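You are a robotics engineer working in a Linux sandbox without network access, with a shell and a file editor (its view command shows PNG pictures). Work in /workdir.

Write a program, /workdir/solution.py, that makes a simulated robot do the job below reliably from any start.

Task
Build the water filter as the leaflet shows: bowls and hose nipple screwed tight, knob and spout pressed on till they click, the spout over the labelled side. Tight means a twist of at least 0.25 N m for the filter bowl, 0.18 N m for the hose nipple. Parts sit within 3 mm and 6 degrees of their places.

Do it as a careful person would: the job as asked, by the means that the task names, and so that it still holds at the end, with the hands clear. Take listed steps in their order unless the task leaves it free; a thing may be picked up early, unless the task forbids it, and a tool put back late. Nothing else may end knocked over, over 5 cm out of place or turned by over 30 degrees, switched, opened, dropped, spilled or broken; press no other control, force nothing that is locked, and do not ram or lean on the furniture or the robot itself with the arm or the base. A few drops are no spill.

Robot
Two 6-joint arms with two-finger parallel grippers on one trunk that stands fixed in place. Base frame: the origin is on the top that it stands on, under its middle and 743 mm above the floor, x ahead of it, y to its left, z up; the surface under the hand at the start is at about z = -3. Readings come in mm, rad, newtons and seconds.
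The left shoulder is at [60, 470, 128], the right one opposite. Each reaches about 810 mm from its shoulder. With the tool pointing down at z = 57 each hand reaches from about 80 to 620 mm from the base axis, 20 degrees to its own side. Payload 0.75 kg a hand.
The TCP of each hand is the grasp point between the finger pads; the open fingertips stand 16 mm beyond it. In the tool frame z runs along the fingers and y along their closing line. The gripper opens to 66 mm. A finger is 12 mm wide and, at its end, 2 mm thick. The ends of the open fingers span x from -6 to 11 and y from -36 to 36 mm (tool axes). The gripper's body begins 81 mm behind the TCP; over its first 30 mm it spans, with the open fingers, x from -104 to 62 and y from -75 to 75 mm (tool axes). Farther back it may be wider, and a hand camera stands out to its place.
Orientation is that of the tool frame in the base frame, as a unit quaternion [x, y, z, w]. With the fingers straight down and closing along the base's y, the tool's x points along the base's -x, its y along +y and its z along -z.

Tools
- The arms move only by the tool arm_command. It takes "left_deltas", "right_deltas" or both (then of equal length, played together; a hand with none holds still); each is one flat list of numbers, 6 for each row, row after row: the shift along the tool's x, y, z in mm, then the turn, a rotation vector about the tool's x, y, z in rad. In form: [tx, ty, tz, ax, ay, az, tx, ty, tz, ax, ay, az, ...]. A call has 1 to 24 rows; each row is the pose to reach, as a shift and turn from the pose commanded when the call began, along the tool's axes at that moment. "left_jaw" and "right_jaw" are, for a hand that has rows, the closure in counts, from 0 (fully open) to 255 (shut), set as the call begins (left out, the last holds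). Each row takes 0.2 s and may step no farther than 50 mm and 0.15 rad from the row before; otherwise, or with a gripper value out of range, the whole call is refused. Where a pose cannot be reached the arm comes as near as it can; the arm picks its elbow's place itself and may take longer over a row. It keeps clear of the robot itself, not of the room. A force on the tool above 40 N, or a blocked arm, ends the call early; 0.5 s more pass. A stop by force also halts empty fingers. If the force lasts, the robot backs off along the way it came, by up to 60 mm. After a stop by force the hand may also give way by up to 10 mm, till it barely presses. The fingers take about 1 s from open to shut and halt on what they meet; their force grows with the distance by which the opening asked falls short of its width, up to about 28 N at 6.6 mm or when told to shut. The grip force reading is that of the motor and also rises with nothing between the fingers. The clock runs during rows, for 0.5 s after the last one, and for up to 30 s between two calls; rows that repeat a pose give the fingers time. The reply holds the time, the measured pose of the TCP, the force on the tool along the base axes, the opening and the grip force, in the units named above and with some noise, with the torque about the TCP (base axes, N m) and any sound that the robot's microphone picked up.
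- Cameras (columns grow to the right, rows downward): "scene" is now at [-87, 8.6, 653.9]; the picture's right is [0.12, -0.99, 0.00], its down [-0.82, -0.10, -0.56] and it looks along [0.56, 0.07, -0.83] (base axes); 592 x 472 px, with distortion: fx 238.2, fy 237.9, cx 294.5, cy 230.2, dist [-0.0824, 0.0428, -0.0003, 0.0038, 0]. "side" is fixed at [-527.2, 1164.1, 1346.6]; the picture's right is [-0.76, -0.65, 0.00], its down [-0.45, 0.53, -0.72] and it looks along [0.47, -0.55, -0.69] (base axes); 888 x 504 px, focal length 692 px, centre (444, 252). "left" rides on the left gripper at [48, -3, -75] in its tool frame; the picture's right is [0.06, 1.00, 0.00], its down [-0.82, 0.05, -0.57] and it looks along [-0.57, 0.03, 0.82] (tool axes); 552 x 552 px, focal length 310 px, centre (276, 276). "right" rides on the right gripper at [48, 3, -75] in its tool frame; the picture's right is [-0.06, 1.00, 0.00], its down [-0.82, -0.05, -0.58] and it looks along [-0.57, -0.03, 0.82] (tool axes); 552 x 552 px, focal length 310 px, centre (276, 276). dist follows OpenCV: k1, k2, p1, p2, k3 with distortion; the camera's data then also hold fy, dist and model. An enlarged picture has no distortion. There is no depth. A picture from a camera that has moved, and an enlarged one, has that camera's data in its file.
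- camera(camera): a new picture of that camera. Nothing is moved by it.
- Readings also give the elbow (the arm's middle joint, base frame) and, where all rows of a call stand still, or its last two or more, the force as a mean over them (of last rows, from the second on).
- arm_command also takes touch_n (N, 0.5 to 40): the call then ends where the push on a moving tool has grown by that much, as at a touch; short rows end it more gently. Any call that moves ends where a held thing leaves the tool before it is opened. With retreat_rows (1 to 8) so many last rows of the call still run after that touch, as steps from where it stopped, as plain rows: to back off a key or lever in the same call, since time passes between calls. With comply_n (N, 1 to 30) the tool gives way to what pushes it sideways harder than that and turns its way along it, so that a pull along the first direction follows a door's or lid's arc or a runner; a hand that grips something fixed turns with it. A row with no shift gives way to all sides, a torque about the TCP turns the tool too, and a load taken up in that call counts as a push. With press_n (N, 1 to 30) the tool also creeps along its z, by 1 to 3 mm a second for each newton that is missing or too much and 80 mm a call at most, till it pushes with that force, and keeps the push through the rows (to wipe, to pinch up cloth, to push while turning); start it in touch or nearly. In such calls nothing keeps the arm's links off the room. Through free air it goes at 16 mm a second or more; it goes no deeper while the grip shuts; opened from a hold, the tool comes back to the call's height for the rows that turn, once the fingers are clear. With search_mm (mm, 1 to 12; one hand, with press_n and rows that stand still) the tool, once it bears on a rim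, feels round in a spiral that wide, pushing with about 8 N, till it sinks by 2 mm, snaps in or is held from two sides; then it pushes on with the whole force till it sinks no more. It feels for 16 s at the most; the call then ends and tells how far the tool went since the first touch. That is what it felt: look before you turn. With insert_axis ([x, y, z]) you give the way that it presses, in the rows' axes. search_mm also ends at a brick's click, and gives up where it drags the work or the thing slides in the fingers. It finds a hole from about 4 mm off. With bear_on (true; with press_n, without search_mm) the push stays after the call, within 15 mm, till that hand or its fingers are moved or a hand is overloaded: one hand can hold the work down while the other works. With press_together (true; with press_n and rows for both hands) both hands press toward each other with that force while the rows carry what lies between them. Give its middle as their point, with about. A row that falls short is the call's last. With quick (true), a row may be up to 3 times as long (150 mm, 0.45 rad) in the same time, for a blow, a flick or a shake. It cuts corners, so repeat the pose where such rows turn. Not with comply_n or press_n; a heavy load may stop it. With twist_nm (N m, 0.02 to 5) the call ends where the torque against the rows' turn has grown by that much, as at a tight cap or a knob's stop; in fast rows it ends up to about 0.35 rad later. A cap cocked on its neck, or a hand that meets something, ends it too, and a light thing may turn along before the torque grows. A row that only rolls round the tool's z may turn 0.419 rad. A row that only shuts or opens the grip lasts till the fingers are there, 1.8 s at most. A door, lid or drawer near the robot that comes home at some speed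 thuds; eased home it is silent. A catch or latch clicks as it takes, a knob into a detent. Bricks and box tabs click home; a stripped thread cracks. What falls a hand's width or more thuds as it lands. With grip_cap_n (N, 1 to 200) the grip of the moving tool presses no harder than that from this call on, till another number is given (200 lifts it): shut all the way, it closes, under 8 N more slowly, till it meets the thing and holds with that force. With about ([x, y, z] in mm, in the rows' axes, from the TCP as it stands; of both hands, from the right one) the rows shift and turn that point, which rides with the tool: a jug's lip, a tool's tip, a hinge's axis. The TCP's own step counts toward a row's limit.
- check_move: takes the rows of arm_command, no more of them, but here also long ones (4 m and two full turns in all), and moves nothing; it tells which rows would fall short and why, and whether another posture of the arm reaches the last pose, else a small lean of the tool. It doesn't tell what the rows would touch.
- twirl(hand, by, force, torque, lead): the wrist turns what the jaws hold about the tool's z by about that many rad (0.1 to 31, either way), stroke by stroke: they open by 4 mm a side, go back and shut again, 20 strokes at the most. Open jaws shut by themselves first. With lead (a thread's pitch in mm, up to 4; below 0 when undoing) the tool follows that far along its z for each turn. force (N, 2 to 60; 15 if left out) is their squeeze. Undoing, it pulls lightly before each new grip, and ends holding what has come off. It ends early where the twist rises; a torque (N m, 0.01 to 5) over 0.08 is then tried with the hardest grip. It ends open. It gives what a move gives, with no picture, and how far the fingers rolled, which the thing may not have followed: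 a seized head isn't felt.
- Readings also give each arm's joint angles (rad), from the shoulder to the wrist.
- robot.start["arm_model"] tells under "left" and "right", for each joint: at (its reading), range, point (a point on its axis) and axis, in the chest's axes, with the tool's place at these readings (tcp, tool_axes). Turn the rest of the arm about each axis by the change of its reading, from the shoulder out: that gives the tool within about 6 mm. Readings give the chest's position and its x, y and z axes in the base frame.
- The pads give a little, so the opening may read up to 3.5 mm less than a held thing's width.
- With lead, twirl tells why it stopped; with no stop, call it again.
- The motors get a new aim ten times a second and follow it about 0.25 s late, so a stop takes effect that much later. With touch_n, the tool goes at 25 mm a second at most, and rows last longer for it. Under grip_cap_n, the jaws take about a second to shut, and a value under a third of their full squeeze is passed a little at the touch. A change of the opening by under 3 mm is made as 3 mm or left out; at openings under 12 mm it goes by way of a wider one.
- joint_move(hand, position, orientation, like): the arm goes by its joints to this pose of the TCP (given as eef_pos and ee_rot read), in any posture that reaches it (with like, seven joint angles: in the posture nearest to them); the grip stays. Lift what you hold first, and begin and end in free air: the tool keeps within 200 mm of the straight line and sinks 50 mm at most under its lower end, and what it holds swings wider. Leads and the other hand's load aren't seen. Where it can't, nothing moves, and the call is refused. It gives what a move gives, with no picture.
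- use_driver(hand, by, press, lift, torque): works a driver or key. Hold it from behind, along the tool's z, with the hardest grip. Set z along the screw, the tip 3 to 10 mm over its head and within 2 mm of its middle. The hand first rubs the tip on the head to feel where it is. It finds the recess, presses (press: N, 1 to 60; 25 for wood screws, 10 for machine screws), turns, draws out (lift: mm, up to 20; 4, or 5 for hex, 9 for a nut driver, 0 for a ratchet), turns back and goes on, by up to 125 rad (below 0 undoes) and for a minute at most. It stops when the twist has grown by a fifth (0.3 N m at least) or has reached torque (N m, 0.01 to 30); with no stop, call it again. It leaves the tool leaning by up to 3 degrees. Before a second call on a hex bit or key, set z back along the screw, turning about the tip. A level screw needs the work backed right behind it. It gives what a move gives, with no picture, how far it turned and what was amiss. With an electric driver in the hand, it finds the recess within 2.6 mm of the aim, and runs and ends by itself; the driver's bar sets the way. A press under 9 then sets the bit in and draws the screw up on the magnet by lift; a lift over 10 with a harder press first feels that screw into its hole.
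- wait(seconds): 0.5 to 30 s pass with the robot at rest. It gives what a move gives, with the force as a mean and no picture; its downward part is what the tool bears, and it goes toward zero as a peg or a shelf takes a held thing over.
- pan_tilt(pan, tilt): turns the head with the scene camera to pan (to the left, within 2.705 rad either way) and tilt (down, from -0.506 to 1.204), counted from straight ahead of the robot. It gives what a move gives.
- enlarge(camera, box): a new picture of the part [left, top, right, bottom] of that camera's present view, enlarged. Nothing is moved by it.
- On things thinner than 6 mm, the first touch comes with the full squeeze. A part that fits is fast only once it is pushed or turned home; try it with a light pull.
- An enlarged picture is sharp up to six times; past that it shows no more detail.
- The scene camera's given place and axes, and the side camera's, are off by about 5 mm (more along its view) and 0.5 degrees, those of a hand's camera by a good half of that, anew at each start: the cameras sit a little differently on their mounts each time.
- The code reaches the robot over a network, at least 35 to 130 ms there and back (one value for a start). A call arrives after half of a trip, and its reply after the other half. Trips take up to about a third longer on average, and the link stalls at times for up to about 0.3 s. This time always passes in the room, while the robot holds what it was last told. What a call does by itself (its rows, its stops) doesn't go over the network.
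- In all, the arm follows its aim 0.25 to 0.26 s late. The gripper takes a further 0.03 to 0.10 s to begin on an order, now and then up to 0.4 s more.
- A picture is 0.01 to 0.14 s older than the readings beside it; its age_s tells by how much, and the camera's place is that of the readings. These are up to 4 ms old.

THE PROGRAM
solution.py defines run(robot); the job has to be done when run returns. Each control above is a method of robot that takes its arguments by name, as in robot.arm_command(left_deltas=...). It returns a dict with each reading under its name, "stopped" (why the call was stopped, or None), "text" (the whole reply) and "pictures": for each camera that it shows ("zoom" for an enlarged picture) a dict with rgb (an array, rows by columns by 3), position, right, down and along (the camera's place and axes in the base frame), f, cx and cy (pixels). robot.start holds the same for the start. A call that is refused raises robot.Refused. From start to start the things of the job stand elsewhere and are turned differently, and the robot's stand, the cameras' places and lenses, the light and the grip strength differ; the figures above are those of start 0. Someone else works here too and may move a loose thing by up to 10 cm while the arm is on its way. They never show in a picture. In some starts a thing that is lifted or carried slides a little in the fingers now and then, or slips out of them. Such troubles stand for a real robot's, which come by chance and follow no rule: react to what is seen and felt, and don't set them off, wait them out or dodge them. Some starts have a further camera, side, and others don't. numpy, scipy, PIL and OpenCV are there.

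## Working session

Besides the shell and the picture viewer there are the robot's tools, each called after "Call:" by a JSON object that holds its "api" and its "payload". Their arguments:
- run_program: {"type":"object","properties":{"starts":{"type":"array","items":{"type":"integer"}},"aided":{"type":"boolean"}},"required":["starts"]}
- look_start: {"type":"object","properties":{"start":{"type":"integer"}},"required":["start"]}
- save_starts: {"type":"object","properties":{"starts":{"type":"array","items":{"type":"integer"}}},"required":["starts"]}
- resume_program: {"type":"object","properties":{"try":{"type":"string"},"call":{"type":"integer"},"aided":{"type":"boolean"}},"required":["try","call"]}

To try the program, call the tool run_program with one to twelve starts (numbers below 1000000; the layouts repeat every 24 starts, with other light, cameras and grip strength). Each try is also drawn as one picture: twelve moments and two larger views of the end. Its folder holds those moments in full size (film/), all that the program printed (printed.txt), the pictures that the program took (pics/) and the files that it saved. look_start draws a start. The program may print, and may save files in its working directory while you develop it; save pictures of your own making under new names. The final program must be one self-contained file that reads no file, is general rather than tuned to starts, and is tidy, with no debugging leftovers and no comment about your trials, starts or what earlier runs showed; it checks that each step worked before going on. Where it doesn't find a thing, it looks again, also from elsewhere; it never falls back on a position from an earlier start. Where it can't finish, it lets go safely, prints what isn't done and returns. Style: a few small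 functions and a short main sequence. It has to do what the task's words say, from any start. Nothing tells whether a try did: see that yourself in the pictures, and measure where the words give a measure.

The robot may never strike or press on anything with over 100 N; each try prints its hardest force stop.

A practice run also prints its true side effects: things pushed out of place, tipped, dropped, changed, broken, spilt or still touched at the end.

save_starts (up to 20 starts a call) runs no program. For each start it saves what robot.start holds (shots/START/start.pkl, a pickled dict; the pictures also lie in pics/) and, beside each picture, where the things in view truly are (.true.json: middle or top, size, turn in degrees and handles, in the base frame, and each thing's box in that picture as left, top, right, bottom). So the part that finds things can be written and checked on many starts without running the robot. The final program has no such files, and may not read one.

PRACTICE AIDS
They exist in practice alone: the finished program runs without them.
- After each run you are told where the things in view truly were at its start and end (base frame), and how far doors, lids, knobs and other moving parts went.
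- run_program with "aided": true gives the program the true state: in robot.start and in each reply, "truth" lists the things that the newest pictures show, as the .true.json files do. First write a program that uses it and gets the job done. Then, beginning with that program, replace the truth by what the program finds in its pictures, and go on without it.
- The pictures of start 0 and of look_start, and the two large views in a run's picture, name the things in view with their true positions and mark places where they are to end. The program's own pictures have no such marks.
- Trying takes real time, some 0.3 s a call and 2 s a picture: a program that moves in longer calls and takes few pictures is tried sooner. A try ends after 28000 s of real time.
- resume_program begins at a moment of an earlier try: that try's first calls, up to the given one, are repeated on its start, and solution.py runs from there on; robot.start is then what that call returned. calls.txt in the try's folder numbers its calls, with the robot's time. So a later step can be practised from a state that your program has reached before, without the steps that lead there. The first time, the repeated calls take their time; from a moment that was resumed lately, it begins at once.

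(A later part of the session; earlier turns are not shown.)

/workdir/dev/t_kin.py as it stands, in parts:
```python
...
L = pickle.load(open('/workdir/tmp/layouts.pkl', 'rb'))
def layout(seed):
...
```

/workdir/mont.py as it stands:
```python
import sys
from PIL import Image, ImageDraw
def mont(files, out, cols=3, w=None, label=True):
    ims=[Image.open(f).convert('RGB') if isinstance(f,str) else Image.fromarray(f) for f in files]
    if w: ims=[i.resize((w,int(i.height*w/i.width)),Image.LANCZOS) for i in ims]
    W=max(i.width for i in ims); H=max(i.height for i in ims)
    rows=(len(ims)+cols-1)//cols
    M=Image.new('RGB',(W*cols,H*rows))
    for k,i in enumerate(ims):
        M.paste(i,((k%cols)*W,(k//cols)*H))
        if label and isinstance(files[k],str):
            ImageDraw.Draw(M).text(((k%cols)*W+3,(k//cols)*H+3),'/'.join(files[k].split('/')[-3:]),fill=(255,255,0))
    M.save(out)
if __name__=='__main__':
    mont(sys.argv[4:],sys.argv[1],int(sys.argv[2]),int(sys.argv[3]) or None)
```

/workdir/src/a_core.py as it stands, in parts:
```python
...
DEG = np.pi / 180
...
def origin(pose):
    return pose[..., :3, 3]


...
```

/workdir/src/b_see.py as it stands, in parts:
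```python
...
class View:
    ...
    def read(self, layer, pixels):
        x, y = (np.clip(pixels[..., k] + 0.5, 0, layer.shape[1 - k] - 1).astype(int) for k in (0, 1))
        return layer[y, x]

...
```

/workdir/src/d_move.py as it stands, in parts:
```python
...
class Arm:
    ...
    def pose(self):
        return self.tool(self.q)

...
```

```bash
cd /workdir && cat src/g_job.py
```

```text
# ------------------------------------------------------------------ the steps

STEPS = ([('sieve', INLET), ('nipple', INLET)] + [('seal', socket) for socket in SOCKETS]
         + [(f'{filling} cartridge', socket) for filling, socket in zip(('sediment', 'carbon', 'clay'), SOCKETS)]
         + [(name, socket) for name in ('plug', 'bowl') for socket in SOCKETS] + [('knob', STEM), ('spout', OUTLET)])
THREADS = {'nipple': (2.0, 0.18), 'bowl': (3.0, 0.25)}  # the pitch, and the twist in N m that counts as tight
WRIST_DRAG = 0.13  # what the wrist's own friction adds to the twist that is read
TWIST_NOISE = 0.03


def target(job, part, place, height):
    """The part's pose at a height over its place; a plug goes by the cartridge under it."""
    pose = job.on_head(*place, height) @ spin(Z, np.pi)
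    if part.name == 'plug':
        tops = [origin(other.pose @ shift(z=100 * job.scale)) for other in job.parts
                if other.kind.form == 'cartridge' and other.fitted]
        pose[:2, 3] = min(tops, key=lambda top: norm(top - origin(pose)))[:2]
    return pose


def proud(job, part, place):
    """How far the part stands above its seat; infinite if it is beside it or crooked."""
    offset = job.middle(part) - origin(target(job, part, place, part.kind.seat + part.kind.height / 2))
    return offset[2] if norm(offset[:2]) < 3.5 and lean(part.pose) < (15 if part.kind.height < 25 else 6) * DEG else np.inf


def entered(job, part, place):
    return proud(job, part, place) < (part.kind.mouth - part.kind.seat) * job.scale


def move(job, part, goal, depth):
    """Takes the part to a pose; gives the arm that still holds it there."""
    arm = grasp(job, part, goal)
    lift(job, arm)
    put(job, arm, goal, depth)
    return arm


def detours(job, part, goal):
    """Moves that make a part easier to fit: it is handed across by way of the table, or a neighbour goes aside."""
    for mover in job.parts:
        if mover.lost or mover.fitted or mover.name == 'spout':
            continue
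        start, away = mover.pose, origin(mover.pose - part.pose)
        if mover is not part and (norm(away) > 45 + 0.8 * mover.kind.height or job.over_head(start)):
            continue
        for spot in free_spots(job, mover, np.array([150, 0, 0]) if mover is part else origin(start) + 150 * unit(away)):
            cost = 3 + plan(job, mover, start, spot)[0]
            if np.isfinite(cost):
                mover.pose = spot
                rest = plan(job, part, part.pose, goal)[0]
                mover.pose = start
                yield cost + (rest if mover is part else min(rest, norm(away))), mover, spot


def choose(job, loose, place):
    """The loose part to use next; where that makes it much easier, something is first moved on the table."""
    goal = target(job, loose[0], place, loose[0].kind.rest)
    for _ in range(4):
        ways = [(plan(job, part, part.pose, goal)[0], part, None) for part in loose]
        if min(way[0] for way in ways) > 7:
            ways += [way for part in loose for way in detours(job, part, goal)]
        cost, part, spot = min(ways, key=lambda way: way[0])
        if not np.isfinite(cost):
            break
        if spot is None:
            return part
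        let_go(job, move(job, part, spot, 0))
    raise Trouble(f'no {loose[0].name} is within reach')


def bring(job, name, place):
    """Sets a part of this name in its place, unless one stands there already."""
    loose = [part for part in job.parts if part.name == name and not part.fitted and not part.lost]
    if not loose:
        raise Trouble(f'no {name} is in sight')
    for part in loose:
        if entered(job, part, place):
            return part
    part = choose(job, [part for part in loose if job.over_head(part.pose)] or loose, place)
    kind = part.kind
    arm = move(job, part, target(job, part, place, kind.rest), (kind.mouth - kind.rest) * job.scale)
    if name != 'spout':
        let_go(job, arm)
        inspect(job, arm, part, place, 2 if name == 'seal' else kind.rest)
    return part


def inspect(job, arm, part, place, height):
    """Measures a part that should stand at this height in its place; in doubt, also from other sides."""
    track_head(job)
    for width, least in ((1, 0.48 * part.kind.usual), (2, 0.4 * part.kind.usual), (5, SEEN)):
        part.pose = target(job, part, place, height)
        if width > 1:
            arm = turn_to(job, job.middle(part), 150, 260) or arm
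        if examine(job, arm, part, width * PLACED, least) and entered(job, part, place):
            return
    raise Trouble(f'the {part.name} is not in its place')


def best_hand(job, tools, opening, part):
    """The arm and the tool pose, out of several, that are easiest to come to."""
    stations = np.stack([tools, tools @ shift(z=-HOVER)], 1)
    costs = np.array([strain(arm, stations, opening, job.solids(part)) for arm in job.arms]) - 10 * lean(tools)
    if not np.isfinite(costs).any():
        raise Trouble(f'no hand gets to the {part.name}')
    side, pick = np.unravel_index(costs.argmin(), costs.shape)
    return job.arms[side], tools[pick]


def tamp(job, part, place):
    """Pats a seal flat with both fingertips, where it stands highest and opposite."""
    opening = 57.5 * job.scale
    high = np.arctan2(part.pose[1, 2], part.pose[0, 2]) + np.pi / 2
    over = (shift(*origin(job.on_head(*place, 20))) @ spin(Z, high + np.array([0, np.pi, 0.3, np.pi + 0.3]))[:, None]
            @ spin(Y, np.pi - np.array([0, 0.3, -0.3])) @ shift(-3.5, 0, -17)).reshape(-1, 4, 4)
    arm, tool = best_hand(job, over, opening, part)
    approach(job, arm, tool, opening)
    arm.glide(tool)
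    arm.settle(tool, PINCH, 0.6)
    arm.glide(shift(z=-16.5 * job.scale) @ tool, 4, free=False)
    arm.push(arm.angles(shift(z=-16.5 * job.scale) @ tool), 4)
    arm.opening -= 6
    arm.glide(tool, 6, free=False)
    arm.glide(tool @ shift(z=-HOVER))
    inspect(job, arm, part, place, part.kind.seat)


def wind_back(job, arm, part, offset, squeeze):
    """Grips a part from above with the wrist wound back, and its axis so far along the tool's x."""
    grip = shift(*origin(part.pose @ shift(z=part.kind.floor * job.scale))) @ spin(Y, np.pi) @ shift(z=-17)
    tool = arm.tool(np.r_[arm.angles(grip)[:5], -2.85]) @ shift(-offset)
    above = shift(z=24) @ tool
    arm.opening = jaw_room(job, part)
    if norm(arm.miss(above, np.zeros(3))) < 10 and lean(arm.pose) > 3.1:
        arm.roll(-2.85 - arm.q[5])
    else:
        job.go(arm, arm.within_reach(shift(z=6) @ above))
    arm.settle(above, PINCH, 2, 3)
    close_on(job, arm, part, tool, squeeze)


def unhand(job, arm, part):
    arm.grip(jaw_room(job, part))
    arm.glide(shift(z=24) @ arm.pose, 10)


def run_down(job, arm, part):
    """Spins a part down its thread with a light grip, stroke by stroke, until it resists."""
    for _ in range(5):
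        wind_back(job, arm, part, 0, 16)
        q = arm.q
        arm.push(q, 4)
        resists = any(arm.roll(2.85, 0.12, twist_nm=0.12) or arm.twist > WRIST_DRAG + 0.12
                      or not in_grip(job, arm, part) for _ in range(2))
        part.pose = shift(z=(q - arm.q)[5] / (2 * np.pi) * THREADS[part.name][0]) @ part.pose
        unhand(job, arm, part)
        if resists:
            return


def tighten(job, arm, part):
    """Turns a part on in small steps with a firm grip; tells the twist that it surely took."""
    wind_back(job, arm, part, PINCH[0], 30)
    axis, twists, twist = arm.aim @ shift(PINCH[0]), [0], 0
    for angle in np.arange(0.05, 1, 0.05):
        if arm.send([axis @ spin(Z, angle) @ shift(-PINCH[0])] * 3) or not in_grip(job, arm, part):
            break
        twists = sorted([*twists, arm.twist - WRIST_DRAG])
        twist = max(twists[-2] - TWIST_NOISE, twists[-1] - 4 * TWIST_NOISE)
        if twist > 1.45 * THREADS[part.name][1]:
            break
    unhand(job, arm, part)
    return twist


def screw(job, part, place):
    arm, twist = job.nearest_arm(origin(part.pose)), 0
    for _ in range(4):
        if twist < 0.08:
            run_down(job, arm, part)
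            inspect(job, arm, part, place, part.kind.seat)
        twist = tighten(job, arm, part)
        inspect(job, arm, part, place, part.kind.seat)
        if twist > THREADS[part.name][1]:
            return
    raise Trouble(f'the {part.name} does not get tight')


def press_home(job, arm, most):
    """Presses straight down ever harder, up to so many N or until something clicks."""
    start = arm.pose
    for force in range(6, most + 1, 4):
        against_drift = shift(*-np.clip(1.5 * arm.miss(start, PINCH)[:2], -4, 4))
        if job.link.clicked or arm.push(arm.angles(against_drift @ start), force) or arm.force > 35:
            return


def press(job, part, place, most):
    """Presses on the middle of a part's top with the fingertips, or with their corners if the hand has to lean."""
    top, opening = part.pose @ shift(z=part.kind.height * job.scale), 0.4 * part.kind.waist
    tips = spin(Y, np.pi - np.array([0, 0.15, 0.3])) @ shift([-3.5, -9.5, -11], 0, -17)
    tools = shift(*origin(top)) @ HEADINGS[:, None] @ tips
    arm, tool = best_hand(job, tools.reshape(-1, 4, 4), opening, part)
    approach(job, arm, tool, opening)
    arm.glide(shift(z=5) @ tool)
    arm.settle(shift(z=5) @ tool, PINCH, 1.0)
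    arm.glide(tool, 3, free=False)
    press_home(job, arm, most)
    back_off(arm)
    inspect(job, arm, part, place, part.kind.seat)


def press_spout(job, part, place):
    """Turns the spout over the labelled side and presses it down; the fingers may first slide to its collar."""
    def askew(pose):
        return to_vector(inv(target(job, part, place, 0)) @ pose)[5]

    arm = next((arm for arm in job.arms if arm.part is part), None) or grasp(job, part, part.pose)
    pose = arm.pose @ arm.held
    if abs(askew(pose)) > 2 * DEG:
        arm.glide(pose @ spin(Z, -askew(pose)) @ inv(arm.held), free=False)
    for _ in range(3):
        press_home(job, arm, 58)
    let_go(job, arm)
    inspect(job, arm, part, place, part.kind.seat)
    if abs(askew(part.pose)) > 5 * DEG:
        raise Trouble('the spout does not point over the labelled side')


def fasten(job, part, place):
    """Gets a part that stands in its place all the way home."""
    if part.name in THREADS:
        screw(job, part, place)
    elif part.name == 'spout':
        press_spout(job, part, place)
    elif part.name == 'knob':
        press(job, part, place, 58)
    elif part.name == 'seal':
        for _ in range(3):
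            if proud(job, part, place) + 30 * lean(part.pose) > 1.3:
                tamp(job, part, place)
    elif proud(job, part, place) > 1.5:
        press(job, part, place, part.kind.force + 6)
    if part.name in ('knob', 'spout') and not job.link.clicked:
        raise Trouble(f'the {part.name} did not click')
    if proud(job, part, place) > 3:
        raise Trouble(f'the {part.name} is not all the way home')
    part.fitted = True


def fit(job, name, place):
    """One step of the leaflet; after a setback, it first sees how things stand."""
    if job.setbacks:
        clear_hands(job)
        track_head(job)
        take_stock(job, table_views(job), thorough=True)
        seek_lost(job)
    else:
        job.link.clicked = False
    fasten(job, bring(job, name, place), place)


def persist(job, step, *arguments):
    """Tries a step a few times; tells whether it worked."""
    for attempt in range(5):
        job.setbacks = attempt
        try:
            step(job, *arguments)
            return True
        except Trouble as trouble:
            print(f'Setback: {trouble}.')
    return False


def run(robot):
    job, steps = Job(robot), list(STEPS)
    if persist(job, get_bearings):
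        while steps and persist(job, fit, *steps[0]):
            steps.pop(0)
        if not persist(job, clear_hands):
            print('The hands are not clear.')
    print('Not fitted: ' + ', '.join(name for name, _ in steps) if steps else 'The filter is built.')
```

```bash
cd /workdir && cat src/b_see.py
```

```text
# ------------------------------------------------------------------ shapes
# A piece gives its outline as an eye sees it: points, and normals that point away from the piece.

def circle(count):
    angles = np.arange(count) * 2 * np.pi / count
    return np.c_[np.cos(angles), np.sin(angles), np.zeros(count)]


class Lathe:
    """A solid of revolution about z; its profile (radius, height) runs anticlockwise."""
    GRID = 4

    def __init__(self, profile, centre=(0, 0, 0), tinted=True):
        self.profile, self.centre, self.tinted = np.array(profile, float), np.array(centre, float), tinted
        self.sides = np.roll(self.profile, -1, 0) - self.profile
        self.normals = unit(self.sides[:, ::-1] * [1, -1])
        self.low = np.array([0, self.profile[:, 1].min() - 1])
        corners = np.round((self.profile - self.low) * self.GRID).astype(np.int32)
        self.section = cv2.fillPoly(np.zeros(corners.max(0)[::-1] + 3, np.uint8), [corners], 1)

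    def hides(self, points, eye):
        middle = self.centre + [0, 0, self.profile[:, 1].mean()]
        size, way = norm(self.profile - [0, self.profile[:, 1].mean()], axis=1).max(), unit(eye - points)
        steps = np.maximum(((middle - points) * way).sum(1)[:, None] + np.arange(-size, size, 1.3), 2)
        sight = points[:, None] - self.centre + way[:, None] * steps[..., None]
        cell = (np.stack([np.hypot(sight[..., 0], sight[..., 1]), sight[..., 2]], -1) - self.low) * self.GRID
        cell = np.clip(cell + 0.5, 0, np.array(self.section.shape[::-1]) - 1).astype(int)
        return self.section[cell[..., 1], cell[..., 0]].any(1)

    def outline(self, eye):
        local, up = eye - self.centre, np.array([0, 0, 1.0])
        found = []
        for (r, z), side, before, after in zip(self.profile, self.sides, np.roll(self.normals, 1, 0), self.normals):
            if r > 0 and before[0] * after[1] > before[1] * after[0] + 0.05:
                spokes = circle(int(16 + 1.5 * r))
                points = spokes * r + up * z
                sight = local - points
                faces = [spokes * n[0] + up * n[1] for n in (before, after)]
                facing = [(face * sight).sum(1) > 0 for face in faces]
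                shows = (facing[0] != facing[1]) | (facing[0] & (before @ after < 0.4))
                outward = unit(faces[0] + faces[1])
                normals = unit(np.cross(np.cross(up, spokes), sight))
                normals *= np.sign((normals * outward).sum(1))[:, None]
                found.append(np.c_[points, normals, outward][shows])
            if after[0] > 0.3 and norm(side) > 3:
                cosine = (after[0] * r - after[1] * (local[2] - z)) / (after[0] * norm(local[:2]) + 1e-9)
                steps = [r, z] + np.linspace(0, 1, int(norm(side) / 2.5) + 3)[1:-1, None] * side
                for sign in (-1, 1) if abs(cosine) < 1 else ():
                    angle = np.arctan2(local[1], local[0]) + sign * np.arccos(cosine)
                    plane = np.array([[np.cos(angle), np.sin(angle), 0], up])
                    found.append(np.c_[steps @ plane, np.tile(after @ plane, (len(steps), 2))])
        found = np.vstack(found)
        points = found[:, :3] + self.centre
        shows = ~self.hides(points + 0.5 * found[:, 6:], eye)
        return points[shows], found[shows, 3:6]


class Block:
    """A flat polygon, or a convex solid of which the given edges may show."""
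    tinted = False

    def __init__(self, corners, edges=((0, 1), (1, 2), (2, 3), (3, 0)), spacing=7.0):
        self.corners, self.edges, self.spacing = np.array(corners, float), edges, spacing

    def outline(self, eye):
        found = [np.zeros((0, 6))]
        for a, b in self.corners[np.array(self.edges)]:
            normal = unit(np.cross(b - a, eye - a))
            offsets = (self.corners - a) @ normal
            if offsets.min() > -1e-4 or offsets.max() < 1e-4:
                points = np.linspace(a, b, int(norm(b - a) / self.spacing) + 3)[1:-1]
                found.append(np.c_[points, np.tile(-np.sign(offsets.sum()) * normal, (len(points), 1))])
        return np.hsplit(np.vstack(found), 2)


class Tube:
    """A bent pipe."""
    tinted = False

    def __init__(self, line, radius):
        self.line, self.radius = np.array(line, float), radius

    def outline(self, eye):
        normals = unit(np.cross(np.gradient(self.line, axis=0), eye - self.line))
        normals = np.r_[normals, -normals]
        return np.r_[self.line, self.line] + self.radius * normals, normals


class Shape:
    """Pieces made to a scale; its core is some points inside the pieces that have its colour."""

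    def __init__(self, pieces, colour='', scale=1.0):
        self.pieces, self.colour, self.scale = pieces, colour, scale
        rims = [piece.outline(np.array([x, 0, 400])) for piece in pieces if piece.tinted for x in (-250, 250)]
        core = np.vstack([points - 1.8 * normals for points, normals in rims] or [np.zeros(3)])
        self.core = scale * core[::len(core) // 30 + 1]

    def outline(self, eye):
        points, normals = zip(*(piece.outline(eye / self.scale) for piece in self.pieces))
        return np.vstack(points) * self.scale, np.vstack(normals)

    def hides(self, points, eye):
        solids = [piece for piece in self.pieces if isinstance(piece, Lathe)]
        return np.any([solid.hides(points / self.scale, eye / self.scale) for solid in solids], 0)


def rectangle(x0, x1, y0, y1, z):
    return [(x0, y0, z), (x1, y0, z), (x1, y1, z), (x0, y1, z)]


def finger_section(opening, back):
    """The corners of the left finger's cross-section, so far back from its tip, in tool axes."""
    return np.array(rectangle(-1.55 - 0.356 * back, 8.61 + 0.195 * back, opening / 2 + 0.12 + 0.098 * back,
                              opening / 2 + 0.94 + 0.461 * back, 17.06 - back))


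def fingers(opening, length):
    corners = np.r_[finger_section(opening, 0), finger_section(opening, length)]
    edges = [(k, (k + 1) % 4) for k in range(4)] + [(k, k + 4) for k in range(4)]
    return Shape([Block(corners * [1, side, 1], edges, 1.5) for side in (1, -1)])


# ------------------------------------------------------------------ pictures

COLOURS = {  # hue in degrees, saturation and value: each from, to
    'blue': ((185, 255), (0.35, 1), (0.12, 1)),
    'green': ((75, 175), (0.3, 1), (0.1, 1)),
    'red': ((335, 388), (0.5, 1), (0.15, 1)),
    'orange': ((355, 405), (0.45, 1), (0.2, 1)),
    'black': ((0, 360), (0, 1), (0, 0.3)),
    'grey': ((0, 360), (0, 0.3), (0.13, 0.8)),
    'white': ((0, 360), (0, 0.35), (0.3, 1)),
    '': ((0, 360), (0, 1), (0, 1)),
}


class View:
    """An undistorted picture with the pose of its camera; it should show at `least` that share of a thing."""

    def __init__(self, picture, pose, least=0.7):
        self.pose, self.focal, self.least = pose, picture['f'], least
        self.centre = np.array([picture['cx'], picture['cy']]) - 0.5
        self.rgb = cv2.GaussianBlur(picture['rgb'].astype(np.float32), (0, 0), 0.8)
        self.clear = np.zeros(self.rgb.shape[:2], np.uint8)
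        self.clear[4:-4, 4:-4] = 1
        self.blockers, self.layers = [], {}

    def project(self, points):
        local = (points - origin(self.pose)) @ self.pose[:3, :3]
        return local[..., :2] / np.maximum(local[..., 2:], 5) * self.focal + self.centre

    def density(self, point):
        """Pixels per mm at a point."""
        return self.focal / max((point - origin(self.pose)) @ self.pose[:3, 2], 30)

    def mask(self, corners):
        hull = cv2.convexHull(np.round(self.project(corners)).astype(np.int32))
        cv2.fillConvexPoly(self.clear, hull, 0)
        cv2.polylines(self.clear, [hull], True, 0, int(1.6 * self.density(corners[0])) + 3)

    def read(self, layer, pixels):
        x, y = (np.clip(pixels[..., k] + 0.5, 0, layer.shape[1 - k] - 1).astype(int) for k in (0, 1))
        return layer[y, x]

    def shows(self, points):
        return self.read(self.clear, self.project(points)) > 0

    def tint(self, colour):
        if colour not in self.layers:
            hue, saturation, value = cv2.split(cv2.cvtColor(self.rgb / 255, cv2.COLOR_RGB2HSV))
            (h0, h1), (s0, s1), (v0, v1) = COLOURS[colour]
            self.layers[colour] = (((hue - h0) % 360 <= h1 - h0) & (s0 <= saturation) & (saturation <= s1)
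                                   & (v0 <= value) & (value <= v1))
        return self.layers[colour]

    def agreement(self, pixels, across, blur):
        """From -1 to 1: how well the edges near the pixels run square to the directions `across`."""
        blur = 1.5 ** round(np.log(max(blur, 1)) / np.log(1.5))
        if blur not in self.layers:
            slope = (cv2.Sobel(self.rgb, -1, 1, 0) + 1j * cv2.Sobel(self.rgb, -1, 0, 1)) / 8
            square = (slope ** 2).sum(2)
            sums = np.dstack([square.real, square.imag, (abs(slope) ** 2).sum(2)]).astype(np.float32)
            sums = cv2.GaussianBlur(sums, (0, 0), blur)
            self.layers[blur] = np.int8(np.round(127 * sums[..., :2] / (sums[..., 2:] + 6 + 14 / blur)))
        grain, square = self.read(self.layers[blur], pixels), (across @ [1, 1j]) ** 2 / 127
        return grain[..., 0] * square.real + grain[..., 1] * square.imag

    def outline(self, shape, pose):
        """The points of the shape's unhidden outline, and its normals in the picture."""
        points, normals = shape.outline(origin(inv(pose) @ self.pose))
        shows = np.ones(len(points), bool)
        for blocker, place in self.blockers:
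            seen_from = inv(place)
            shows &= ~blocker.hides(apply(seen_from @ pose, points + 0.5 * normals), origin(seen_from @ self.pose))
        points, normals = points[shows], normals[shows]
        across = self.project(apply(pose, points + 0.1 * normals)) - self.project(apply(pose, points))
        return points, unit(across)


def colour_match(view, shape, poses):
    """Scores, up to 1, for how much of the shape has its colour at each pose."""
    pixels = view.project(apply(poses, shape.core))
    clear = view.read(view.clear, pixels)
    share = (clear * view.read(view.tint(shape.colour), pixels)).sum(-1) / np.maximum(clear.sum(-1), 0.4 * len(shape.core))
    return np.minimum(share / 0.7, 1) if shape.colour else np.ones_like(share)


def match(view, shape, poses, slack):
    """Scores, up to 1, for how well the shape fits the picture at many like poses, within `slack` mm."""
    middle = poses[len(poses) // 2]
    points, across = (column[::len(column) // 90 + 1] for column in view.outline(shape, middle))
    pixels = view.project(apply(poses, points))
    clear = view.read(view.clear, pixels)
    agreement = (clear * view.agreement(pixels, across, slack * view.density(origin(middle)))).sum(1)
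    return agreement / np.maximum(clear.sum(1), max(view.least * len(points), 10)) * colour_match(view, shape, poses)


def search(view, shape, pose, grid, count, slack=1.5):
    """The best `count` scores and poses for the shape, shifted from a pose by each point of a grid."""
    grid = grid[view.shows(grid + apply(pose, shape.core).mean(0))]
    blocks, found = grid // 45 @ [1000, 1, 0], []
    for block in np.unique(blocks):
        poses = shift(*grid[blocks == block].T) @ pose
        poses = poses[colour_match(view, shape, poses) > 0.5]
        if len(poses):
            scores = match(view, shape, poses, slack)
            found.append((scores.max(), poses[scores.argmax()].copy()))
    return [(score, pose) for score, pose in apart(found)[:count] if score > 0.15]


def apart(found, gap=25):
    """The (score, pose, ...) entries, best first, without those that lie close to a better one."""
    kept = []
    for entry in sorted(found, key=lambda entry: -entry[0]):
        if all(norm(origin(entry[1] - other[1])[:2]) > gap for other in kept):
            kept.append(entry)
    return kept


def hunt(views, shape, pose, spread, frame, slack):
    """A coarse fit: tries ever narrower clouds of poses, spread about `frame` by `spread`."""
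    mean, cloud = np.zeros(6), np.diag(spread)
    for share in np.geomspace(slack, 0.7, 7):
        tries = mean + RANDOM.normal(size=(1201, 6)) @ cloud
        tries[600] = mean
        poses = frame @ to_pose(tries) @ inv(frame) @ pose
        kept = tries[np.argsort(sum(match(view, shape, poses, share) for view in views))[-40:]]
        mean, cloud = kept.mean(0), 1.2 * np.linalg.cholesky(np.cov(kept.T) + np.diag(0.02 * spread + 1e-7) ** 2).T
    return frame @ to_pose(mean) @ inv(frame) @ pose


@dataclass
class Edges:
    """Outline points, and where their edges were found in a picture."""
    view: View
    points: np.ndarray
    pixels: np.ndarray
    across: np.ndarray
    density: float
    expected: float

    def misses(self, pose):
        """How far, in mm, the points at this pose lie from their edges."""
        return ((self.view.project(apply(pose, self.points)) - self.pixels) * self.across).sum(1) / self.density


def find_edges(view, shape, pose, reach):
    points, across = view.outline(shape, pose)
    density = view.density(apply(pose, points).mean(0) if len(points) else origin(pose))
    pixels = view.project(apply(pose, points))
    clear = view.read(view.clear, pixels) > 0
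    expected = max(clear.sum(), 0.35 * len(points), 15)
    points, across, pixels = points[clear], across[clear], pixels[clear]
    if not len(points):
        return Edges(view, points, pixels, across, density, expected)
    span = max(1.5, reach * density)
    steps = np.arange(-int(2 * span) - 3, int(2 * span) + 4) / 2
    line = (pixels[:, None] + across[:, None] * steps[:, None]).astype(np.float32)
    colours = cv2.remap(view.rgb, line, None, cv2.INTER_LINEAR, borderMode=cv2.BORDER_REPLICATE)
    jump = norm(colours[:, 4:] - colours[:, :-4], axis=2)
    left, peak, right, steps = jump[:, :-2], jump[:, 1:-1], jump[:, 2:], steps[3:-3]
    merit = (peak >= left) * (peak >= right) * peak / (peak + 15) * (1 - 0.4 * (steps / span) ** 2)
    pick = np.arange(len(points)), merit.argmax(1)
    between = 0.25 * (left - right)[pick] / np.minimum((left - 2 * peak + right)[pick], -1e-6)
    pixels = pixels + across * (steps[pick[1]] + np.clip(between, -0.5, 0.5))[:, None]
    good = (merit[pick] > 0.2) & (view.agreement(pixels, across, 1.5) > 0.2) & (view.read(view.clear, pixels) > 0)
    return Edges(view, points[good], pixels[good], across[good], density, expected)


def refine(views, shape, pose, spread, frame=None, reaches=(2.5, 1.6, 1.0, 0.6)):
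    """Fits a pose to the edges; it is known within `spread` about `frame`. Also gives the share of edges that fit."""
    frame = pose if frame is None else frame
    rest = inv(frame) @ pose

    def posed(x):
        return frame @ to_pose(x * spread) @ rest

    x = np.zeros(6)
    for reach in reaches:
        found = [find_edges(view, shape, posed(x), reach) for view in views]
        grains = [max(0.2, 0.25 * reach, 0.5 / edges.density) for edges in found]
        x = solve(lambda x: np.concatenate([edges.misses(posed(x)) / (1.5 * grain)
                                            for edges, grain in zip(found, grains)]), x, 0.7, 2)
    fits = sum((abs(edges.misses(posed(x))) < 2 * grain).sum() for edges, grain in zip(found, grains))
    return posed(x), fits / sum(edges.expected for edges in found)
```

```bash
cd /workdir && cat src/z_dev.py && cat dev/t_kin.py && cat dev/lib.py && cat build.sh lg && (cat tmp/ka.txt tmp/kb.txt | wc -l) && grep -hv "ok" tmp/ka.txt tmp/kb.txt | cut -c1-200 | head -40
```

```text
# ---- development only
import resource, pickle, sys, time, traceback, base64
np.set_printoptions(precision=1, suppress=True, linewidth=200)
DEV = dict(n=0, t=0, views=[], fits=[], calls=[], truth=[], job=None, states=[])
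LOG = open('log.txt', 'w')
def say(*a): print('[%d %.0fs]' % (DEV['n'], DEV['t']), *a, file=LOG, flush=True)
def stack(k=6):
    f = sys._getframe(2); names = []
    while f and len(names) < k:
        if f.f_code.co_name not in names[-1:] and f.f_code.co_name != 'wrapped': names.append(f.f_code.co_name)
        f = f.f_back
    return names
def hook(owner, name, before=None, after=None):
    space = globals() if owner is None else None
    inner = space[name] if owner is None else getattr(owner, name)
    def wrapped(*a, **k):
        memo = before(*a, **k) if before else None
        out = inner(*a, **k)
        if after: after(out, memo, *a, **k)
        return out
    if owner is None: space[name] = wrapped
    else: setattr(owner, name, wrapped)
def a_call(r, memo, self, control, **kw):
    DEV['n'] += 1; DEV['t'] = self.readings['t']
    if r.get('truth'): DEV['truth'] = r['truth']
    DEV['calls'].append(dict(n=DEV['n'], control=control, by=stack(), kw=kw, r={k: v for k, v in r.items() if k != 'pictures'}))
    news = [l for l in r['text'].split('\n') if control in ('arm_command', 'joint_move') and l and not l.startswith(('left_', 'right_', 'chest', 'head pan', 'left joints', 'right joints', 't:'))]
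    if news or r.get('stopped'): say('NEWS', stack()[1:5], r.get('stopped'), news)
hook(Link, 'call', None, a_call)
def form(shape): return next((k for k, p in PIECES.items() if p is shape.pieces), 'fingers').replace('riser', 'spout')
def a_refine(out, memo, views, shape, pose, spread, frame=None, reaches=None):
    for v in views:
        if not hasattr(v, 'id'):
            v.id = len(DEV['views'])
            DEV['views'].append(dict(n=DEV['n'], f=v.focal, cx=v.centre[0] + .5, cy=v.centre[1] + .5, clear=cv2.imencode('.png', v.clear)[1], jpg=cv2.imencode('.jpg', np.clip(v.rgb * .8, 0, 255).astype(np.uint8), [1, 95, 7, 0x111111])[1]))
    DEV['fits'].append(dict(n=DEV['n'], by=stack(8), views=[(v.id, v.pose, [(form(s), p) for s, p in v.blockers]) for v in views], form=form(shape), colour=shape.colour, scale=shape.scale, start=pose, spread=spread, frame=frame, pose=out[0], share=out[1]))
hook(None, 'refine', None, a_refine)
hook(None, 'sighting', None, lambda out, memo, *a, **k: DEV['fits'][-1].update(score=out[0]))
hook(Job, '__init__', None, lambda out, memo, self, robot: DEV.update(job=self))
def state(job):
    return dict(n=DEV['n'], head=job.head, scale=job.scale, rack=job.rack, stand=job.stand, scene_pose=job.scene_pose, errors=[a.errors for a in job.arms], brackets=[a.bracket for a in job.arms], gains=[a.camera.gain for a in job.arms] + [job.scene.gain], parts=[(p.pose, p.fitted) for p in job.parts], arms=[(a.aim, a.aim_known, a.opening, a.droop.copy(), a.friction.copy()) for a in job.arms])
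def b_fit(job, name, place):
    DEV['step'] = STEPS.index((name, place))
    if not job.setbacks: DEV['states'].append(state(job)); say('=== STEP', DEV['step'], name)
hook(None, 'fit', b_fit)
def tl(pose): return pose[:2, 2] / DEG
def a_examine(out, memo, job, arm, part=None, *a, **k):
    part = part or arm.part
    F = [f for f in DEV['fits'][-9:] if f['n'] == DEV['n']]
    for f in F: f['chosen'] = bool((origin(f['pose']) == origin(part.pose)).all()); f['pose'] = part.pose if f['chosen'] else f['pose']
    rel = inv(job.head) @ part.pose
    say(' see', stack()[0], part.name[:6], arm.name[0], 'score', ' '.join('%.2f' % f.get('score', 0) for f in F), 'moved', origin(part.pose - memo), 'tilt', tl(part.pose), 'head', origin(rel) / job.scale, 'gap %.1f' % arm.gap)
hook(None, 'examine', lambda job, arm, part, *a, **k: part.pose, a_examine)
hook(None, 'check_hold', lambda job, arm: arm.pose @ arm.held, a_examine)
hook(Arm, 'settle', lambda *a, **k: DEV['n'], lambda out, n, arm, goal, tip, *a, **k: say('   settle', stack()[0], DEV['n'] - n, arm.miss(goal, tip)))
hook(None, 'lower', None, lambda out, memo, arm, goal, *a, **k: say('  lowered', arm.miss(goal @ inv(arm.held), origin(arm.held)), 'F', arm.link.readings[arm.name + '_force']))
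hook(None, 'plan', None, lambda out, memo, job, part, *a: stack()[0] == 'grasp' and say(' take', part.name, out[1].name, origin(part.pose), 'lean %.0f' % (lean(part.pose) / DEG), 'cost %.1f tilt %.2f' % (out[0], np.arctan2(-out[2][0, 2], -out[2][2, 2]))))
hook(None, 'take_stock', lambda job, *a, **k: [(p.pose, p.lost) for p in job.parts], lambda out, memo, job, views, thorough=False: sum(m[1] for m in memo) < 16 and say(' STOCK', len(views), [(p.name, 'LOST') if p.lost else (p.name, origin(p.pose), round(lean(p.pose) / DEG)) for p, (pose, was) in zip(job.parts, memo) if was or norm(origin(pose - p.pose)) > 5]))
hook(None, 'check_hold', None, lambda out, memo, job, arm: out > 2.5 and say(' SLIP %.1f' % out, arm.part.name))
hook(Arm, 'push', None, lambda out, memo, arm, q, force: say('   push', force, arm.miss(arm.tool(q), PINCH), 'F', arm.link.readings[arm.name + '_force']))
hook(Arm, 'roll', lambda arm, *a, **k: arm.q, lambda out, q, arm, *a, **k: k and say('   rolled %.2f' % (arm.q - q)[5], 'z %.1f' % ((arm.pose - DEV['job'].head)[2, 3] / DEV['job'].scale), 'F', arm.link.readings[arm.name + '_force'], 'M', arm.link.readings[arm.name + '_ft_torque'], arm.gap))
hook(None, 'track_head', lambda job: job.head, lambda out, h, job: say('  head', stack()[0], 'score', *['%.2f' % f['score'] for f in DEV['fits'][-4:] if f['n'] == DEV['n']], np.array2string(to_vector(inv(DEV['states'][0]['head']) @ job.head)[[0, 1, 5]] / [1, 1, DEG], precision=2)))
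hook(None, 'tighten', lambda *a: DEV['n'], lambda out, n, job, arm, part: say('  tightened', part.name, '%.2f' % out, *['%.2f/%.0f' % (c['r'][arm.name + '_ft_torque'][2], c['r'][arm.name + '_opening']) for c in DEV['calls'] if c['n'] > n and c['by'][1] == 'tighten']))
hook(Trouble, '__init__', lambda self, *a: say('TROUBLE', *a, stack()))
RESUME = None
def resumed(robot):
    st = pickle.loads(base64.b64decode(RESUME))
    pictures = {name: robot.camera(camera=name)['pictures'][name] for name in ('left', 'right', 'scene')}
    robot.start = dict(robot.wait(seconds=.5), pictures=pictures)
    DEV['n'] = st['n'] + 4
    global get_bearings
    def get_bearings(job):
        job.head, job.scale, job.rack, job.stand, job.scene_pose = (st[k] for k in ('head', 'scale', 'rack', 'stand', 'scene_pose'))
        job.scene = Camera(job.link, 'scene', pictures['scene']); job.scene.gain = st['gains'][2]
        for a, e, b, g, s in zip(job.arms, st['errors'], st['brackets'], st['gains'], st['arms']):
            a.errors, a.bracket, a.camera.gain = e, b, g; a.aim, a.aim_known, a.opening, a.droop, a.friction = s
        for p, (pose, fitted) in zip(job.parts, st['parts']): p.pose, p.fitted, p.lost = pose, fitted, pose is None
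    done = sum(f for _, f in st['parts'])
    global fit
    inner = fit
    def fit(job, name, place):
        if done <= STEPS.index((name, place)) < done + st['count']: inner(job, name, place)
_run = run
def run(robot):
    t0 = time.time()
    try:
        if RESUME: resumed(robot)
        _run(robot)
    except Exception: traceback.print_exc(file=LOG); print(traceback.format_exc()[-200:])
    job = DEV.pop('job'); DEV['state'] = state(job); pickle.dump(DEV, open('log.pkl', 'wb')); LOG.flush()
    print('real %.0f s, cpu %.0f, %d MB' % (time.time() - t0, time.process_time(), resource.getrusage(0).ru_maxrss / 1024))
# kinematic dry run on random layouts: t_kin.py FROM TO  (negative numbers -1..-24 = the seen layouts)
exec(open('/workdir/dev/lib.py').read())
import io, contextlib
L = pickle.load(open('/workdir/tmp/layouts.pkl', 'rb'))
def layout(seed):
    if seed < 0: return restore(Job(FakeRobot), L[-seed - 1])
    rng = np.random.default_rng(seed); base = L[rng.choice(list(L))]; job = restore(Job(FakeRobot), base)
    job.scale = s = rng.uniform(.87, 1.02); job.head = shift(rng.uniform(265, 315), rng.uniform(-100, 185), -4 + HEAD_HEIGHT * s) @ spin(Z, rng.uniform(-8, 8) * DEG)
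    like = [l for l in L.values() if abs(l['head'][1, 3] - job.head[1, 3]) < 130]
    def draw(get, spread):
        l = like[rng.integers(len(like))]; p = job.head @ inv(l['head']) @ get(l); p[:2, 3] += rng.normal(size=2) * spread; return p
    for p in job.parts: p.pose = None
    job.rack = job.stand = None
    def room(pts): return min(sol.distance(pts * [1, 1, 0] + [0, 0, -2]).min() for sol in job.clutter()[1:])
    while True:
        p = draw(lambda l: l['rack'], 15) @ spin(Z, rng.normal() * .1); p[2, 3] = -4 + RACK_HEIGHT * s
        if room(apply(p, np.array([(x, y, 0) for x in (-120, -60, 0, 60, 120) for y in (-38, 38)]) * s)) > -12: job.rack = p; break
    for k, part in enumerate(p for p in job.parts if p.name == 'seal'): part.pose = shift(*origin(job.rack @ shift((k - 1) * 78 * s)))
    for k in [15] + list(rng.permutation([k for k, p in enumerate(job.parts) if p.name not in ('seal', 'spout')])):
        part = job.parts[k]; spread = 50 if rng.random() < .04 else 20
        for t in itertools.count():
            p = draw(lambda l: l['stand'] if k == 15 else l['parts'][k][0], spread + t / 10)
            if 85 < p[0, 3] < 530 and room(origin(p)[None]) > (50 if k == 15 else part.kind.radius) * s + 18: break
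        if k == 15: job.stand = shift(*p[:2, 3], -4 + STAND_HEIGHT * s) @ spin(Z, rng.uniform(140, 220) * DEG); part.pose = job.stand @ SPOUT_LEAN
        else: part.pose = shift(*p[:2, 3], -4)
    return job
def put_at(arm, T): arm.link.readings = {**arm.link.readings, arm.name + '_eef_pos': origin(T), arm.name + '_ee_rot': Rotation.from_matrix(T[:3, :3]).as_quat(), arm.name + '_opening': arm.opening or WAIST[0]}; arm.aim = T
WAIST = [10]
Arm.send = lambda self, aims, **k: put_at(self, aims[-1])
Arm.follow = lambda self, path, free=True: put_at(self, self.shoulder @ frames(path[-1])[2])
Arm.push = lambda *a: None
def in_grip(job, arm, part): WAIST[0] = part.kind.waist * job.scale; arm.send([arm.aim]); return True
def examine(job, arm, part, *a): return True
def check_hold(job, arm): arm.part.pose = arm.pose @ arm.held; return 0
def lower(arm, goal, h): arm.glide(goal @ inv(arm.held)); return 0
def run_down(job, arm, part): wind_back(job, arm, part, 0, 16); arm.roll(5.7); unhand(job, arm, part)
def tighten(job, arm, part): wind_back(job, arm, part, 3.5, 16); unhand(job, arm, part); return 1
def press_home(job, arm, most): job.link.clicked = True
track_head = lambda job: np.eye(4); take_stock = table_views = seek_lost = lambda *a, **k: None
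_inspect, _plan, _move = inspect, plan, move
def inspect(job, arm, part, place, height):
    _inspect(job, arm, part, place, height)
    if part.name == 'seal' and height == 2: part.pose = part.pose @ spin(Z, RANDOM.uniform(0, 7)) @ spin(Y, .05)
def plan(job, part, *a):
    out = _plan(job, part, *a)
    if sys._getframe(1).f_code.co_name == 'grasp' and out[0] > 6 + 3 * (part.name == 'seal'): print('%s:%s%.0f' % (part.name[:4], out[1].name[0], out[0]))
    return out
def move(job, part, goal, depth):
    if not job.over_head(goal): print('ASIDE', part.name[:4], origin(part.pose)[:2].astype(int), origin(goal)[:2].astype(int))
    return _move(job, part, goal, depth)
def dry(seed, upto=16):
    job = layout(seed)
    for arm in job.arms: arm.follow([Arm.PARKED])
    for k, step in enumerate(STEPS[:upto]):
        if not persist(job, fit, *step): print('FAILED', k); break
    else: upto < 16 or persist(job, clear_hands)
    return job
if __name__ == '__main__':
    for seed in map(int, sys.argv[2:]) if sys.argv[1] == 'only' else range(int(sys.argv[1]), int(sys.argv[2])):
        t0 = time.time(); text = io.StringIO()
        with contextlib.redirect_stdout(text): job = dry(seed)
        lines = [k + ('x%d' % n if (n := len(list(g))) > 1 else '') for k, g in itertools.groupby(text.getvalue().replace('Setback: ', '').splitlines())]
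        print(seed, 'y%.0f' % job.head[1, 3], '%.0fs' % (time.time() - t0), *lines, flush=True)
import os; os.environ['OMP_NUM_THREADS']='1'; os.environ['OPENBLAS_NUM_THREADS']='1'
import pickle, sys, re, glob, time, numpy as np
sys.path.insert(0,'/workdir')
for _f in sorted(glob.glob('/workdir/src/[a-w]_*.py')): exec(compile(open(_f).read(), _f, 'exec'))
np.set_printoptions(precision=2, suppress=True, linewidth=200)
from mont import mont
class FakeRobot:
    class Refused(Exception): pass
    start = pickle.load(open('/workdir/shots/0/start.pkl','rb'))
def restore(job, st):
    job.head, job.scale, job.rack, job.stand, job.scene_pose = (st[k] for k in ('head','scale','rack','stand','scene_pose'))
    for a,e,b,g in zip(job.arms, st['errors'], st['brackets'], st['gains']): a.errors, a.bracket, a.camera.gain = e, b, g
    for p,(pose,fitted) in zip(job.parts, st['parts']): p.pose, p.fitted, p.lost = pose, fitted, pose is None
    return job
def load(run): return pickle.load(open(glob.glob('/workdir/runs/%s/log.pkl' % run)[0],'rb'))
def sub(path, old, new):
    path = glob.glob('/workdir/src/%s*.py' % path)[0]
    s = open(path).read(); assert s.count(old) == 1, (path, old, s.count(old)); open(path, 'w').write(s.replace(old, new))
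def view_of(D, entry, scale):
    k, pose, blockers = entry; d = D['views'][k]
    v = View(dict(d, rgb=np.zeros((8,8,3))), pose); v.rgb = cv2.imdecode(d['jpg'], 1).astype(np.float32) / .8; v.clear = cv2.imdecode(d['clear'], 0)
    v.blockers = [(Shape(PIECES[f], '', scale), p) for f, p in blockers]; return v
def draw(v,S,p,size=300,half=None,dots=True):
    P,_=v.outline(S,p); uv=v.project(apply(p,P if len(P) else S.core)); lo,hi=uv.min(0),uv.max(0); m=(lo+hi)/2; h=half or (hi-lo).max()*.7; k=size/2/h
    im=cv2.warpAffine(np.clip(v.rgb,0,255).astype(np.uint8),np.array([[k,0,size/2-m[0]*k],[0,k,size/2-m[1]*k]]),(size,size))
    for u,c in zip((uv-m)*k+size/2,v.read(v.clear,uv)) if dots else (): cv2.circle(im,tuple(np.round(u*16).astype(int)),14,(0,255,0) if c else (255,0,255),-1,cv2.LINE_AA,4)
    return im
def shape_of(f): return Shape(PIECES[f['form']], f['colour'], f['scale'])
def label(im, text): cv2.putText(im, text, (3, 12), 0, .4, (0,0,0), 3); cv2.putText(im, text, (3, 12), 0, .4, (255,255,0), 1); return im
def sheet(ims, out='/workdir/tmp/s.png', cols=5):
    ims = list(ims); ims += [np.zeros_like(ims[0])] * (-len(ims) % cols if len(ims) > cols else 0)
    cv2.imwrite(out, np.vstack([np.hstack(ims[i:i+cols]) for i in range(0, len(ims), cols)])[..., ::-1])
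TN = {'sieve':'sieve','nipple':'nipple','seal':'seal','cartridge':'cartridge','plug':'plug','bowl':'bowl','knob':'knob','spout':'spout'}
HT = {k.form: k.height for k in KINDS.values()}
def chosen(D):
    out = []
    for n in sorted({f['n'] for f in D['fits'] if 'best_fit' in f['by']}):
        f = max((f for f in D['fits'] if f['n'] == n and 'best_fit' in f['by']), key=lambda f: (f.get('chosen', 0), f.get('score', 0)))
        f['what'] = next(b for b in f['by'][f['by'].index('best_fit') + 1:] if b not in ('examine', 'check_place', '<genexpr>', '<listcomp>')); f['first'] = next(g for g in D['fits'] if g['n'] == n and 'best_fit' in g['by'])
        c = next(c for c in D['calls'] if c['n'] == n); f['mid'] = origin(f['pose'] @ shift(z=HT[f['form']] * f['scale'] / 2))
        T = [t for t in c['r'].get('truth') or [] if f['form'] in t['name']]
        f['truth'] = min(T, key=lambda t: norm(t['centre'] - f['mid'])) if T else None
        out.append(f)
    return out
def true_frame(F):
    A = np.array([f['mid'] for f in F if f['truth'] and f['what'] != 'check_hold' and f['form'] != 'spout']); B = np.array([f['truth']['centre'] for f in F if f['truth'] and f['what'] != 'check_hold' and f['form'] != 'spout'])
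    c = A.mean(0); x = solve(lambda x: (apply(shift(*c) @ to_pose(x * [20,20,20,.004,.004,.01]) @ shift(*-c), B) - A).ravel() / .5, np.zeros(6), 100, 3)
    x = solve(lambda x: (apply(shift(*c) @ to_pose(x * [20,20,20,.004,.004,.01]) @ shift(*-c), B) - A).ravel() / .5, x, 2, 5)
    return shift(*c) @ to_pose(x * [20,20,20,.004,.004,.01]) @ shift(*-c)
#!/bin/sh
cd /workdir/src; cat a_core.py b_see.py c_parts.py d_move.py e_world.py f_handle.py g_job.py "$@" > ../solution.py
#!/bin/sh
# lg RUN [grep-pattern]
grep -v "^  File\|^    \|^Traceback" /workdir/runs/$1/log.txt | sed -e "s/ the commanded pose is now the measured one.*//" -e 's/  */ /g' -e 's/\[ /[/g' | grep -E "${2:-.}" | cut -c1-${3:-170}
203
0 y-95 22s
1 y170 112s ASIDE carb [423 431] [120 270]
2 y-74 67s
3 y66 92s
4 y-77 28s
5 y-19 20s
6 y7 18s
7 y-36 16s
8 y125 22s
9 y122 13s
10 y-57 18s
11 y-92 19s
12 y-49 16s
13 y-25 17s
14 y145 39s
15 y-87 29s
16 y-1 19s
17 y5 22s
18 y-76 23s
19 y-83 25s
20 y49 23s
21 y-75 24s
22 y86 29s
23 y-68 29s
24 y44 31s
25 y5 39s
26 y103 45s seal:l10 seal:l18
27 y-8 22s
28 y-91 40s
29 y-24 17s
30 y69 28s
31 y35 38s ASIDE bowl [437 -16] [135  60]
32 y-8 6s no seal is within reach.x5 FAILED 4
33 y-28 16s
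34 y86 15s
35 y170 16s
36 y15 14s
37 y100 16s
38 y81 28s
39 y-13 17s
```

```bash
cd /workdir && pkill -f t_kin; grep -hE "FAILED|way|beyond|gets" tmp/ka.txt tmp/kb.txt | cut -c1-220; nproc; free -m; df -h /workdir | tail -1; ls runs | tail -12
```

```text
32 y-8 6s no seal is within reach.x5 FAILED 4
41 y136 44s spou:r11 the right arm finds no clear way.x5
44 y176 39s the right arm finds no clear way.x2
46 y77 7s no seal is within reach.x5 FAILED 3
124 y113 113s no spout is within reach.x5 FAILED 15
132 y151 30s the left arm finds no clear way.x2
136 y6 21s no seal is within reach.x5 FAILED 4
151 y97 89s the right arm finds no clear way.x5 FAILED 14
158 y69 8s no seal is within reach.x5 FAILED 4
159 y-17 22s no spout is within reach.x5 FAILED 15
162 y132 16s no spout is within reach.x5 FAILED 15
176 y148 15s seal:l12 no seal is within reach.x5 FAILED 4
184 y105 10s a pose is beyond the left arm.x5 FAILED 13
216 y70 9s seal:l14 no seal is within reach.x5 FAILED 4
2
               total        used        free      shared  buff/cache   available
Mem:            3984         386        3105          13         761        3598
Swap:              0           0           0
/dev/vda        252G  9.7G   72G  12% /
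025_start19
025_start20
025_start21
026_start13
027_start124
027_start125
027_start129
027_start22
027_start23
027_start37
027_start38
027_start42
```

```bash
cd /workdir && cat > tmp/q1.py <<'EOF'
import sys
src = open('/workdir/dev/t_kin.py').read().split("if __name__")[0]
exec(src)
print('seen layouts: rack pos, yaw; stand pos')
for k,l in L.items():
    print(k, origin(l['head'])[:2].round(), origin(l['rack'])[:2].round(), round(np.arctan2(l['rack'][1,0], l['rack'][0,0])/DEG)%180, origin(l['stand'])[:2].round(), round(np.arctan2(l['stand'][1,0], l['stand'][0,0])/DEG)%360, 'maxx', round(max(p[0][0,3] for p in l['parts'])))
for seed in (32,46,136,158,176,216):
    job = layout(seed)
    print(seed, 'head', origin(job.head)[:2].round(), 'seals', [origin(p.pose)[:2].round() for p in job.parts if p.name=='seal'])
    for p in job.parts:
        if p.name=='seal':
            print('   ', [(o.name[:6], origin(o.pose-p.pose)[:2].round()) for o in job.parts if o.name!='seal' and norm(origin(o.pose-p.pose))<130])
for seed in (124,159,162):
    job = layout(seed); p=job.parts[15]
    print(seed, 'head', origin(job.head)[:2].round(), origin(p.pose)[:2].round(), round(np.arctan2(p.pose[1,0], p.pose[0,0])/DEG)%360)
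EOF
python tmp/q1.py
```

```text
seen layouts: rack pos, yaw; stand pos
0 [303. 107.] [244. 498.] 89 [ 344. -298.] 183 maxx 514
2 [278. -85.] [184. 275.] 118 [ 283. -546.] 205 maxx 480
3 [289. 114.] [215. 503.] 105 [ 415. -311.] 143 maxx 455
4 [284. 111.] [263. 505.] 87 [ 345. -354.] 149 maxx 491
7 [288. 120.] [251. 489.] 84 [ 336. -300.] 209 maxx 476
9 [273. -47.] [164. 305.] 69 [ 476. -457.] 169 maxx 482
11 [280. 180.] [205. 555.] 89 [ 220. -257.] 212 maxx 528
6 [289. 128.] [230. 464.] 59 [ 232. -299.] 170 maxx 473
8 [270. 153.] [234. 487.] 95 [ 237. -277.] 211 maxx 467
5 [267. 157.] [204. 508.] 88 [ 317. -265.] 207 maxx 516
1 [276.   8.] [183. 376.] 78 [ 397. -442.] 168 maxx 521
10 [308.  89.] [260. 455.] 79 [ 424. -367.] 191 maxx 490
12 [287. 109.] [261. 461.] 96 [ 426. -323.] 142 maxx 485
13 [314.  90.] [287. 426.] 79 [ 364. -369.] 185 maxx 509
14 [307.  -4.] [192. 373.] 86 [ 448. -414.] 175 maxx 532
15 [312.  99.] [289. 441.] 82 [ 407. -337.] 183 maxx 509
16 [290. 133.] [295. 486.] 88 [ 269. -322.] 181 maxx 446
17 [292. 115.] [261. 454.] 88 [ 381. -354.] 147 maxx 484
18 [277. -64.] [131. 172.] 82 [ 349. -488.] 153 maxx 487
19 [283.  -9.] [231. 379.] 59 [ 354. -426.] 148 maxx 512
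20 [295.  95.] [200. 459.] 86 [ 329. -369.] 200 maxx 487
21 [295. 137.] [251. 480.] 94 [ 260. -283.] 185 maxx 495
32 head [284.  -8.] seals [array([175., 329.]), array([146., 397.]), array([118., 466.])]
    [('sieve', array([87., 14.]))]
    [('sieve', array([116., -54.]))]
    []
46 head [279.  77.] seals [array([114., 355.]), array([112., 424.]), array([110., 492.])]
    []
    []
    []
136 head [271.   6.] seals [array([179., 303.]), array([143., 362.]), array([107., 420.])]
    [('sieve', array([107., -45.])), ('nipple', array([107.,  51.]))]
    []
    []
158 head [295.  69.] seals [array([159., 344.]), array([148., 420.]), array([136., 497.])]
    []
    []
    []
176 head [312. 148.] seals [array([136., 418.]), array([137., 488.]), array([138., 557.])]
    []
    []
    []
216 head [283.  70.] seals [array([153., 360.]), array([141., 435.]), array([129., 511.])]
    []
    []
    []
124 head [313. 113.] [ 455. -339.] 216
159 head [283. -17.] [ 498. -423.] 211
162 head [297. 132.] [ 144. -286.] 143
```

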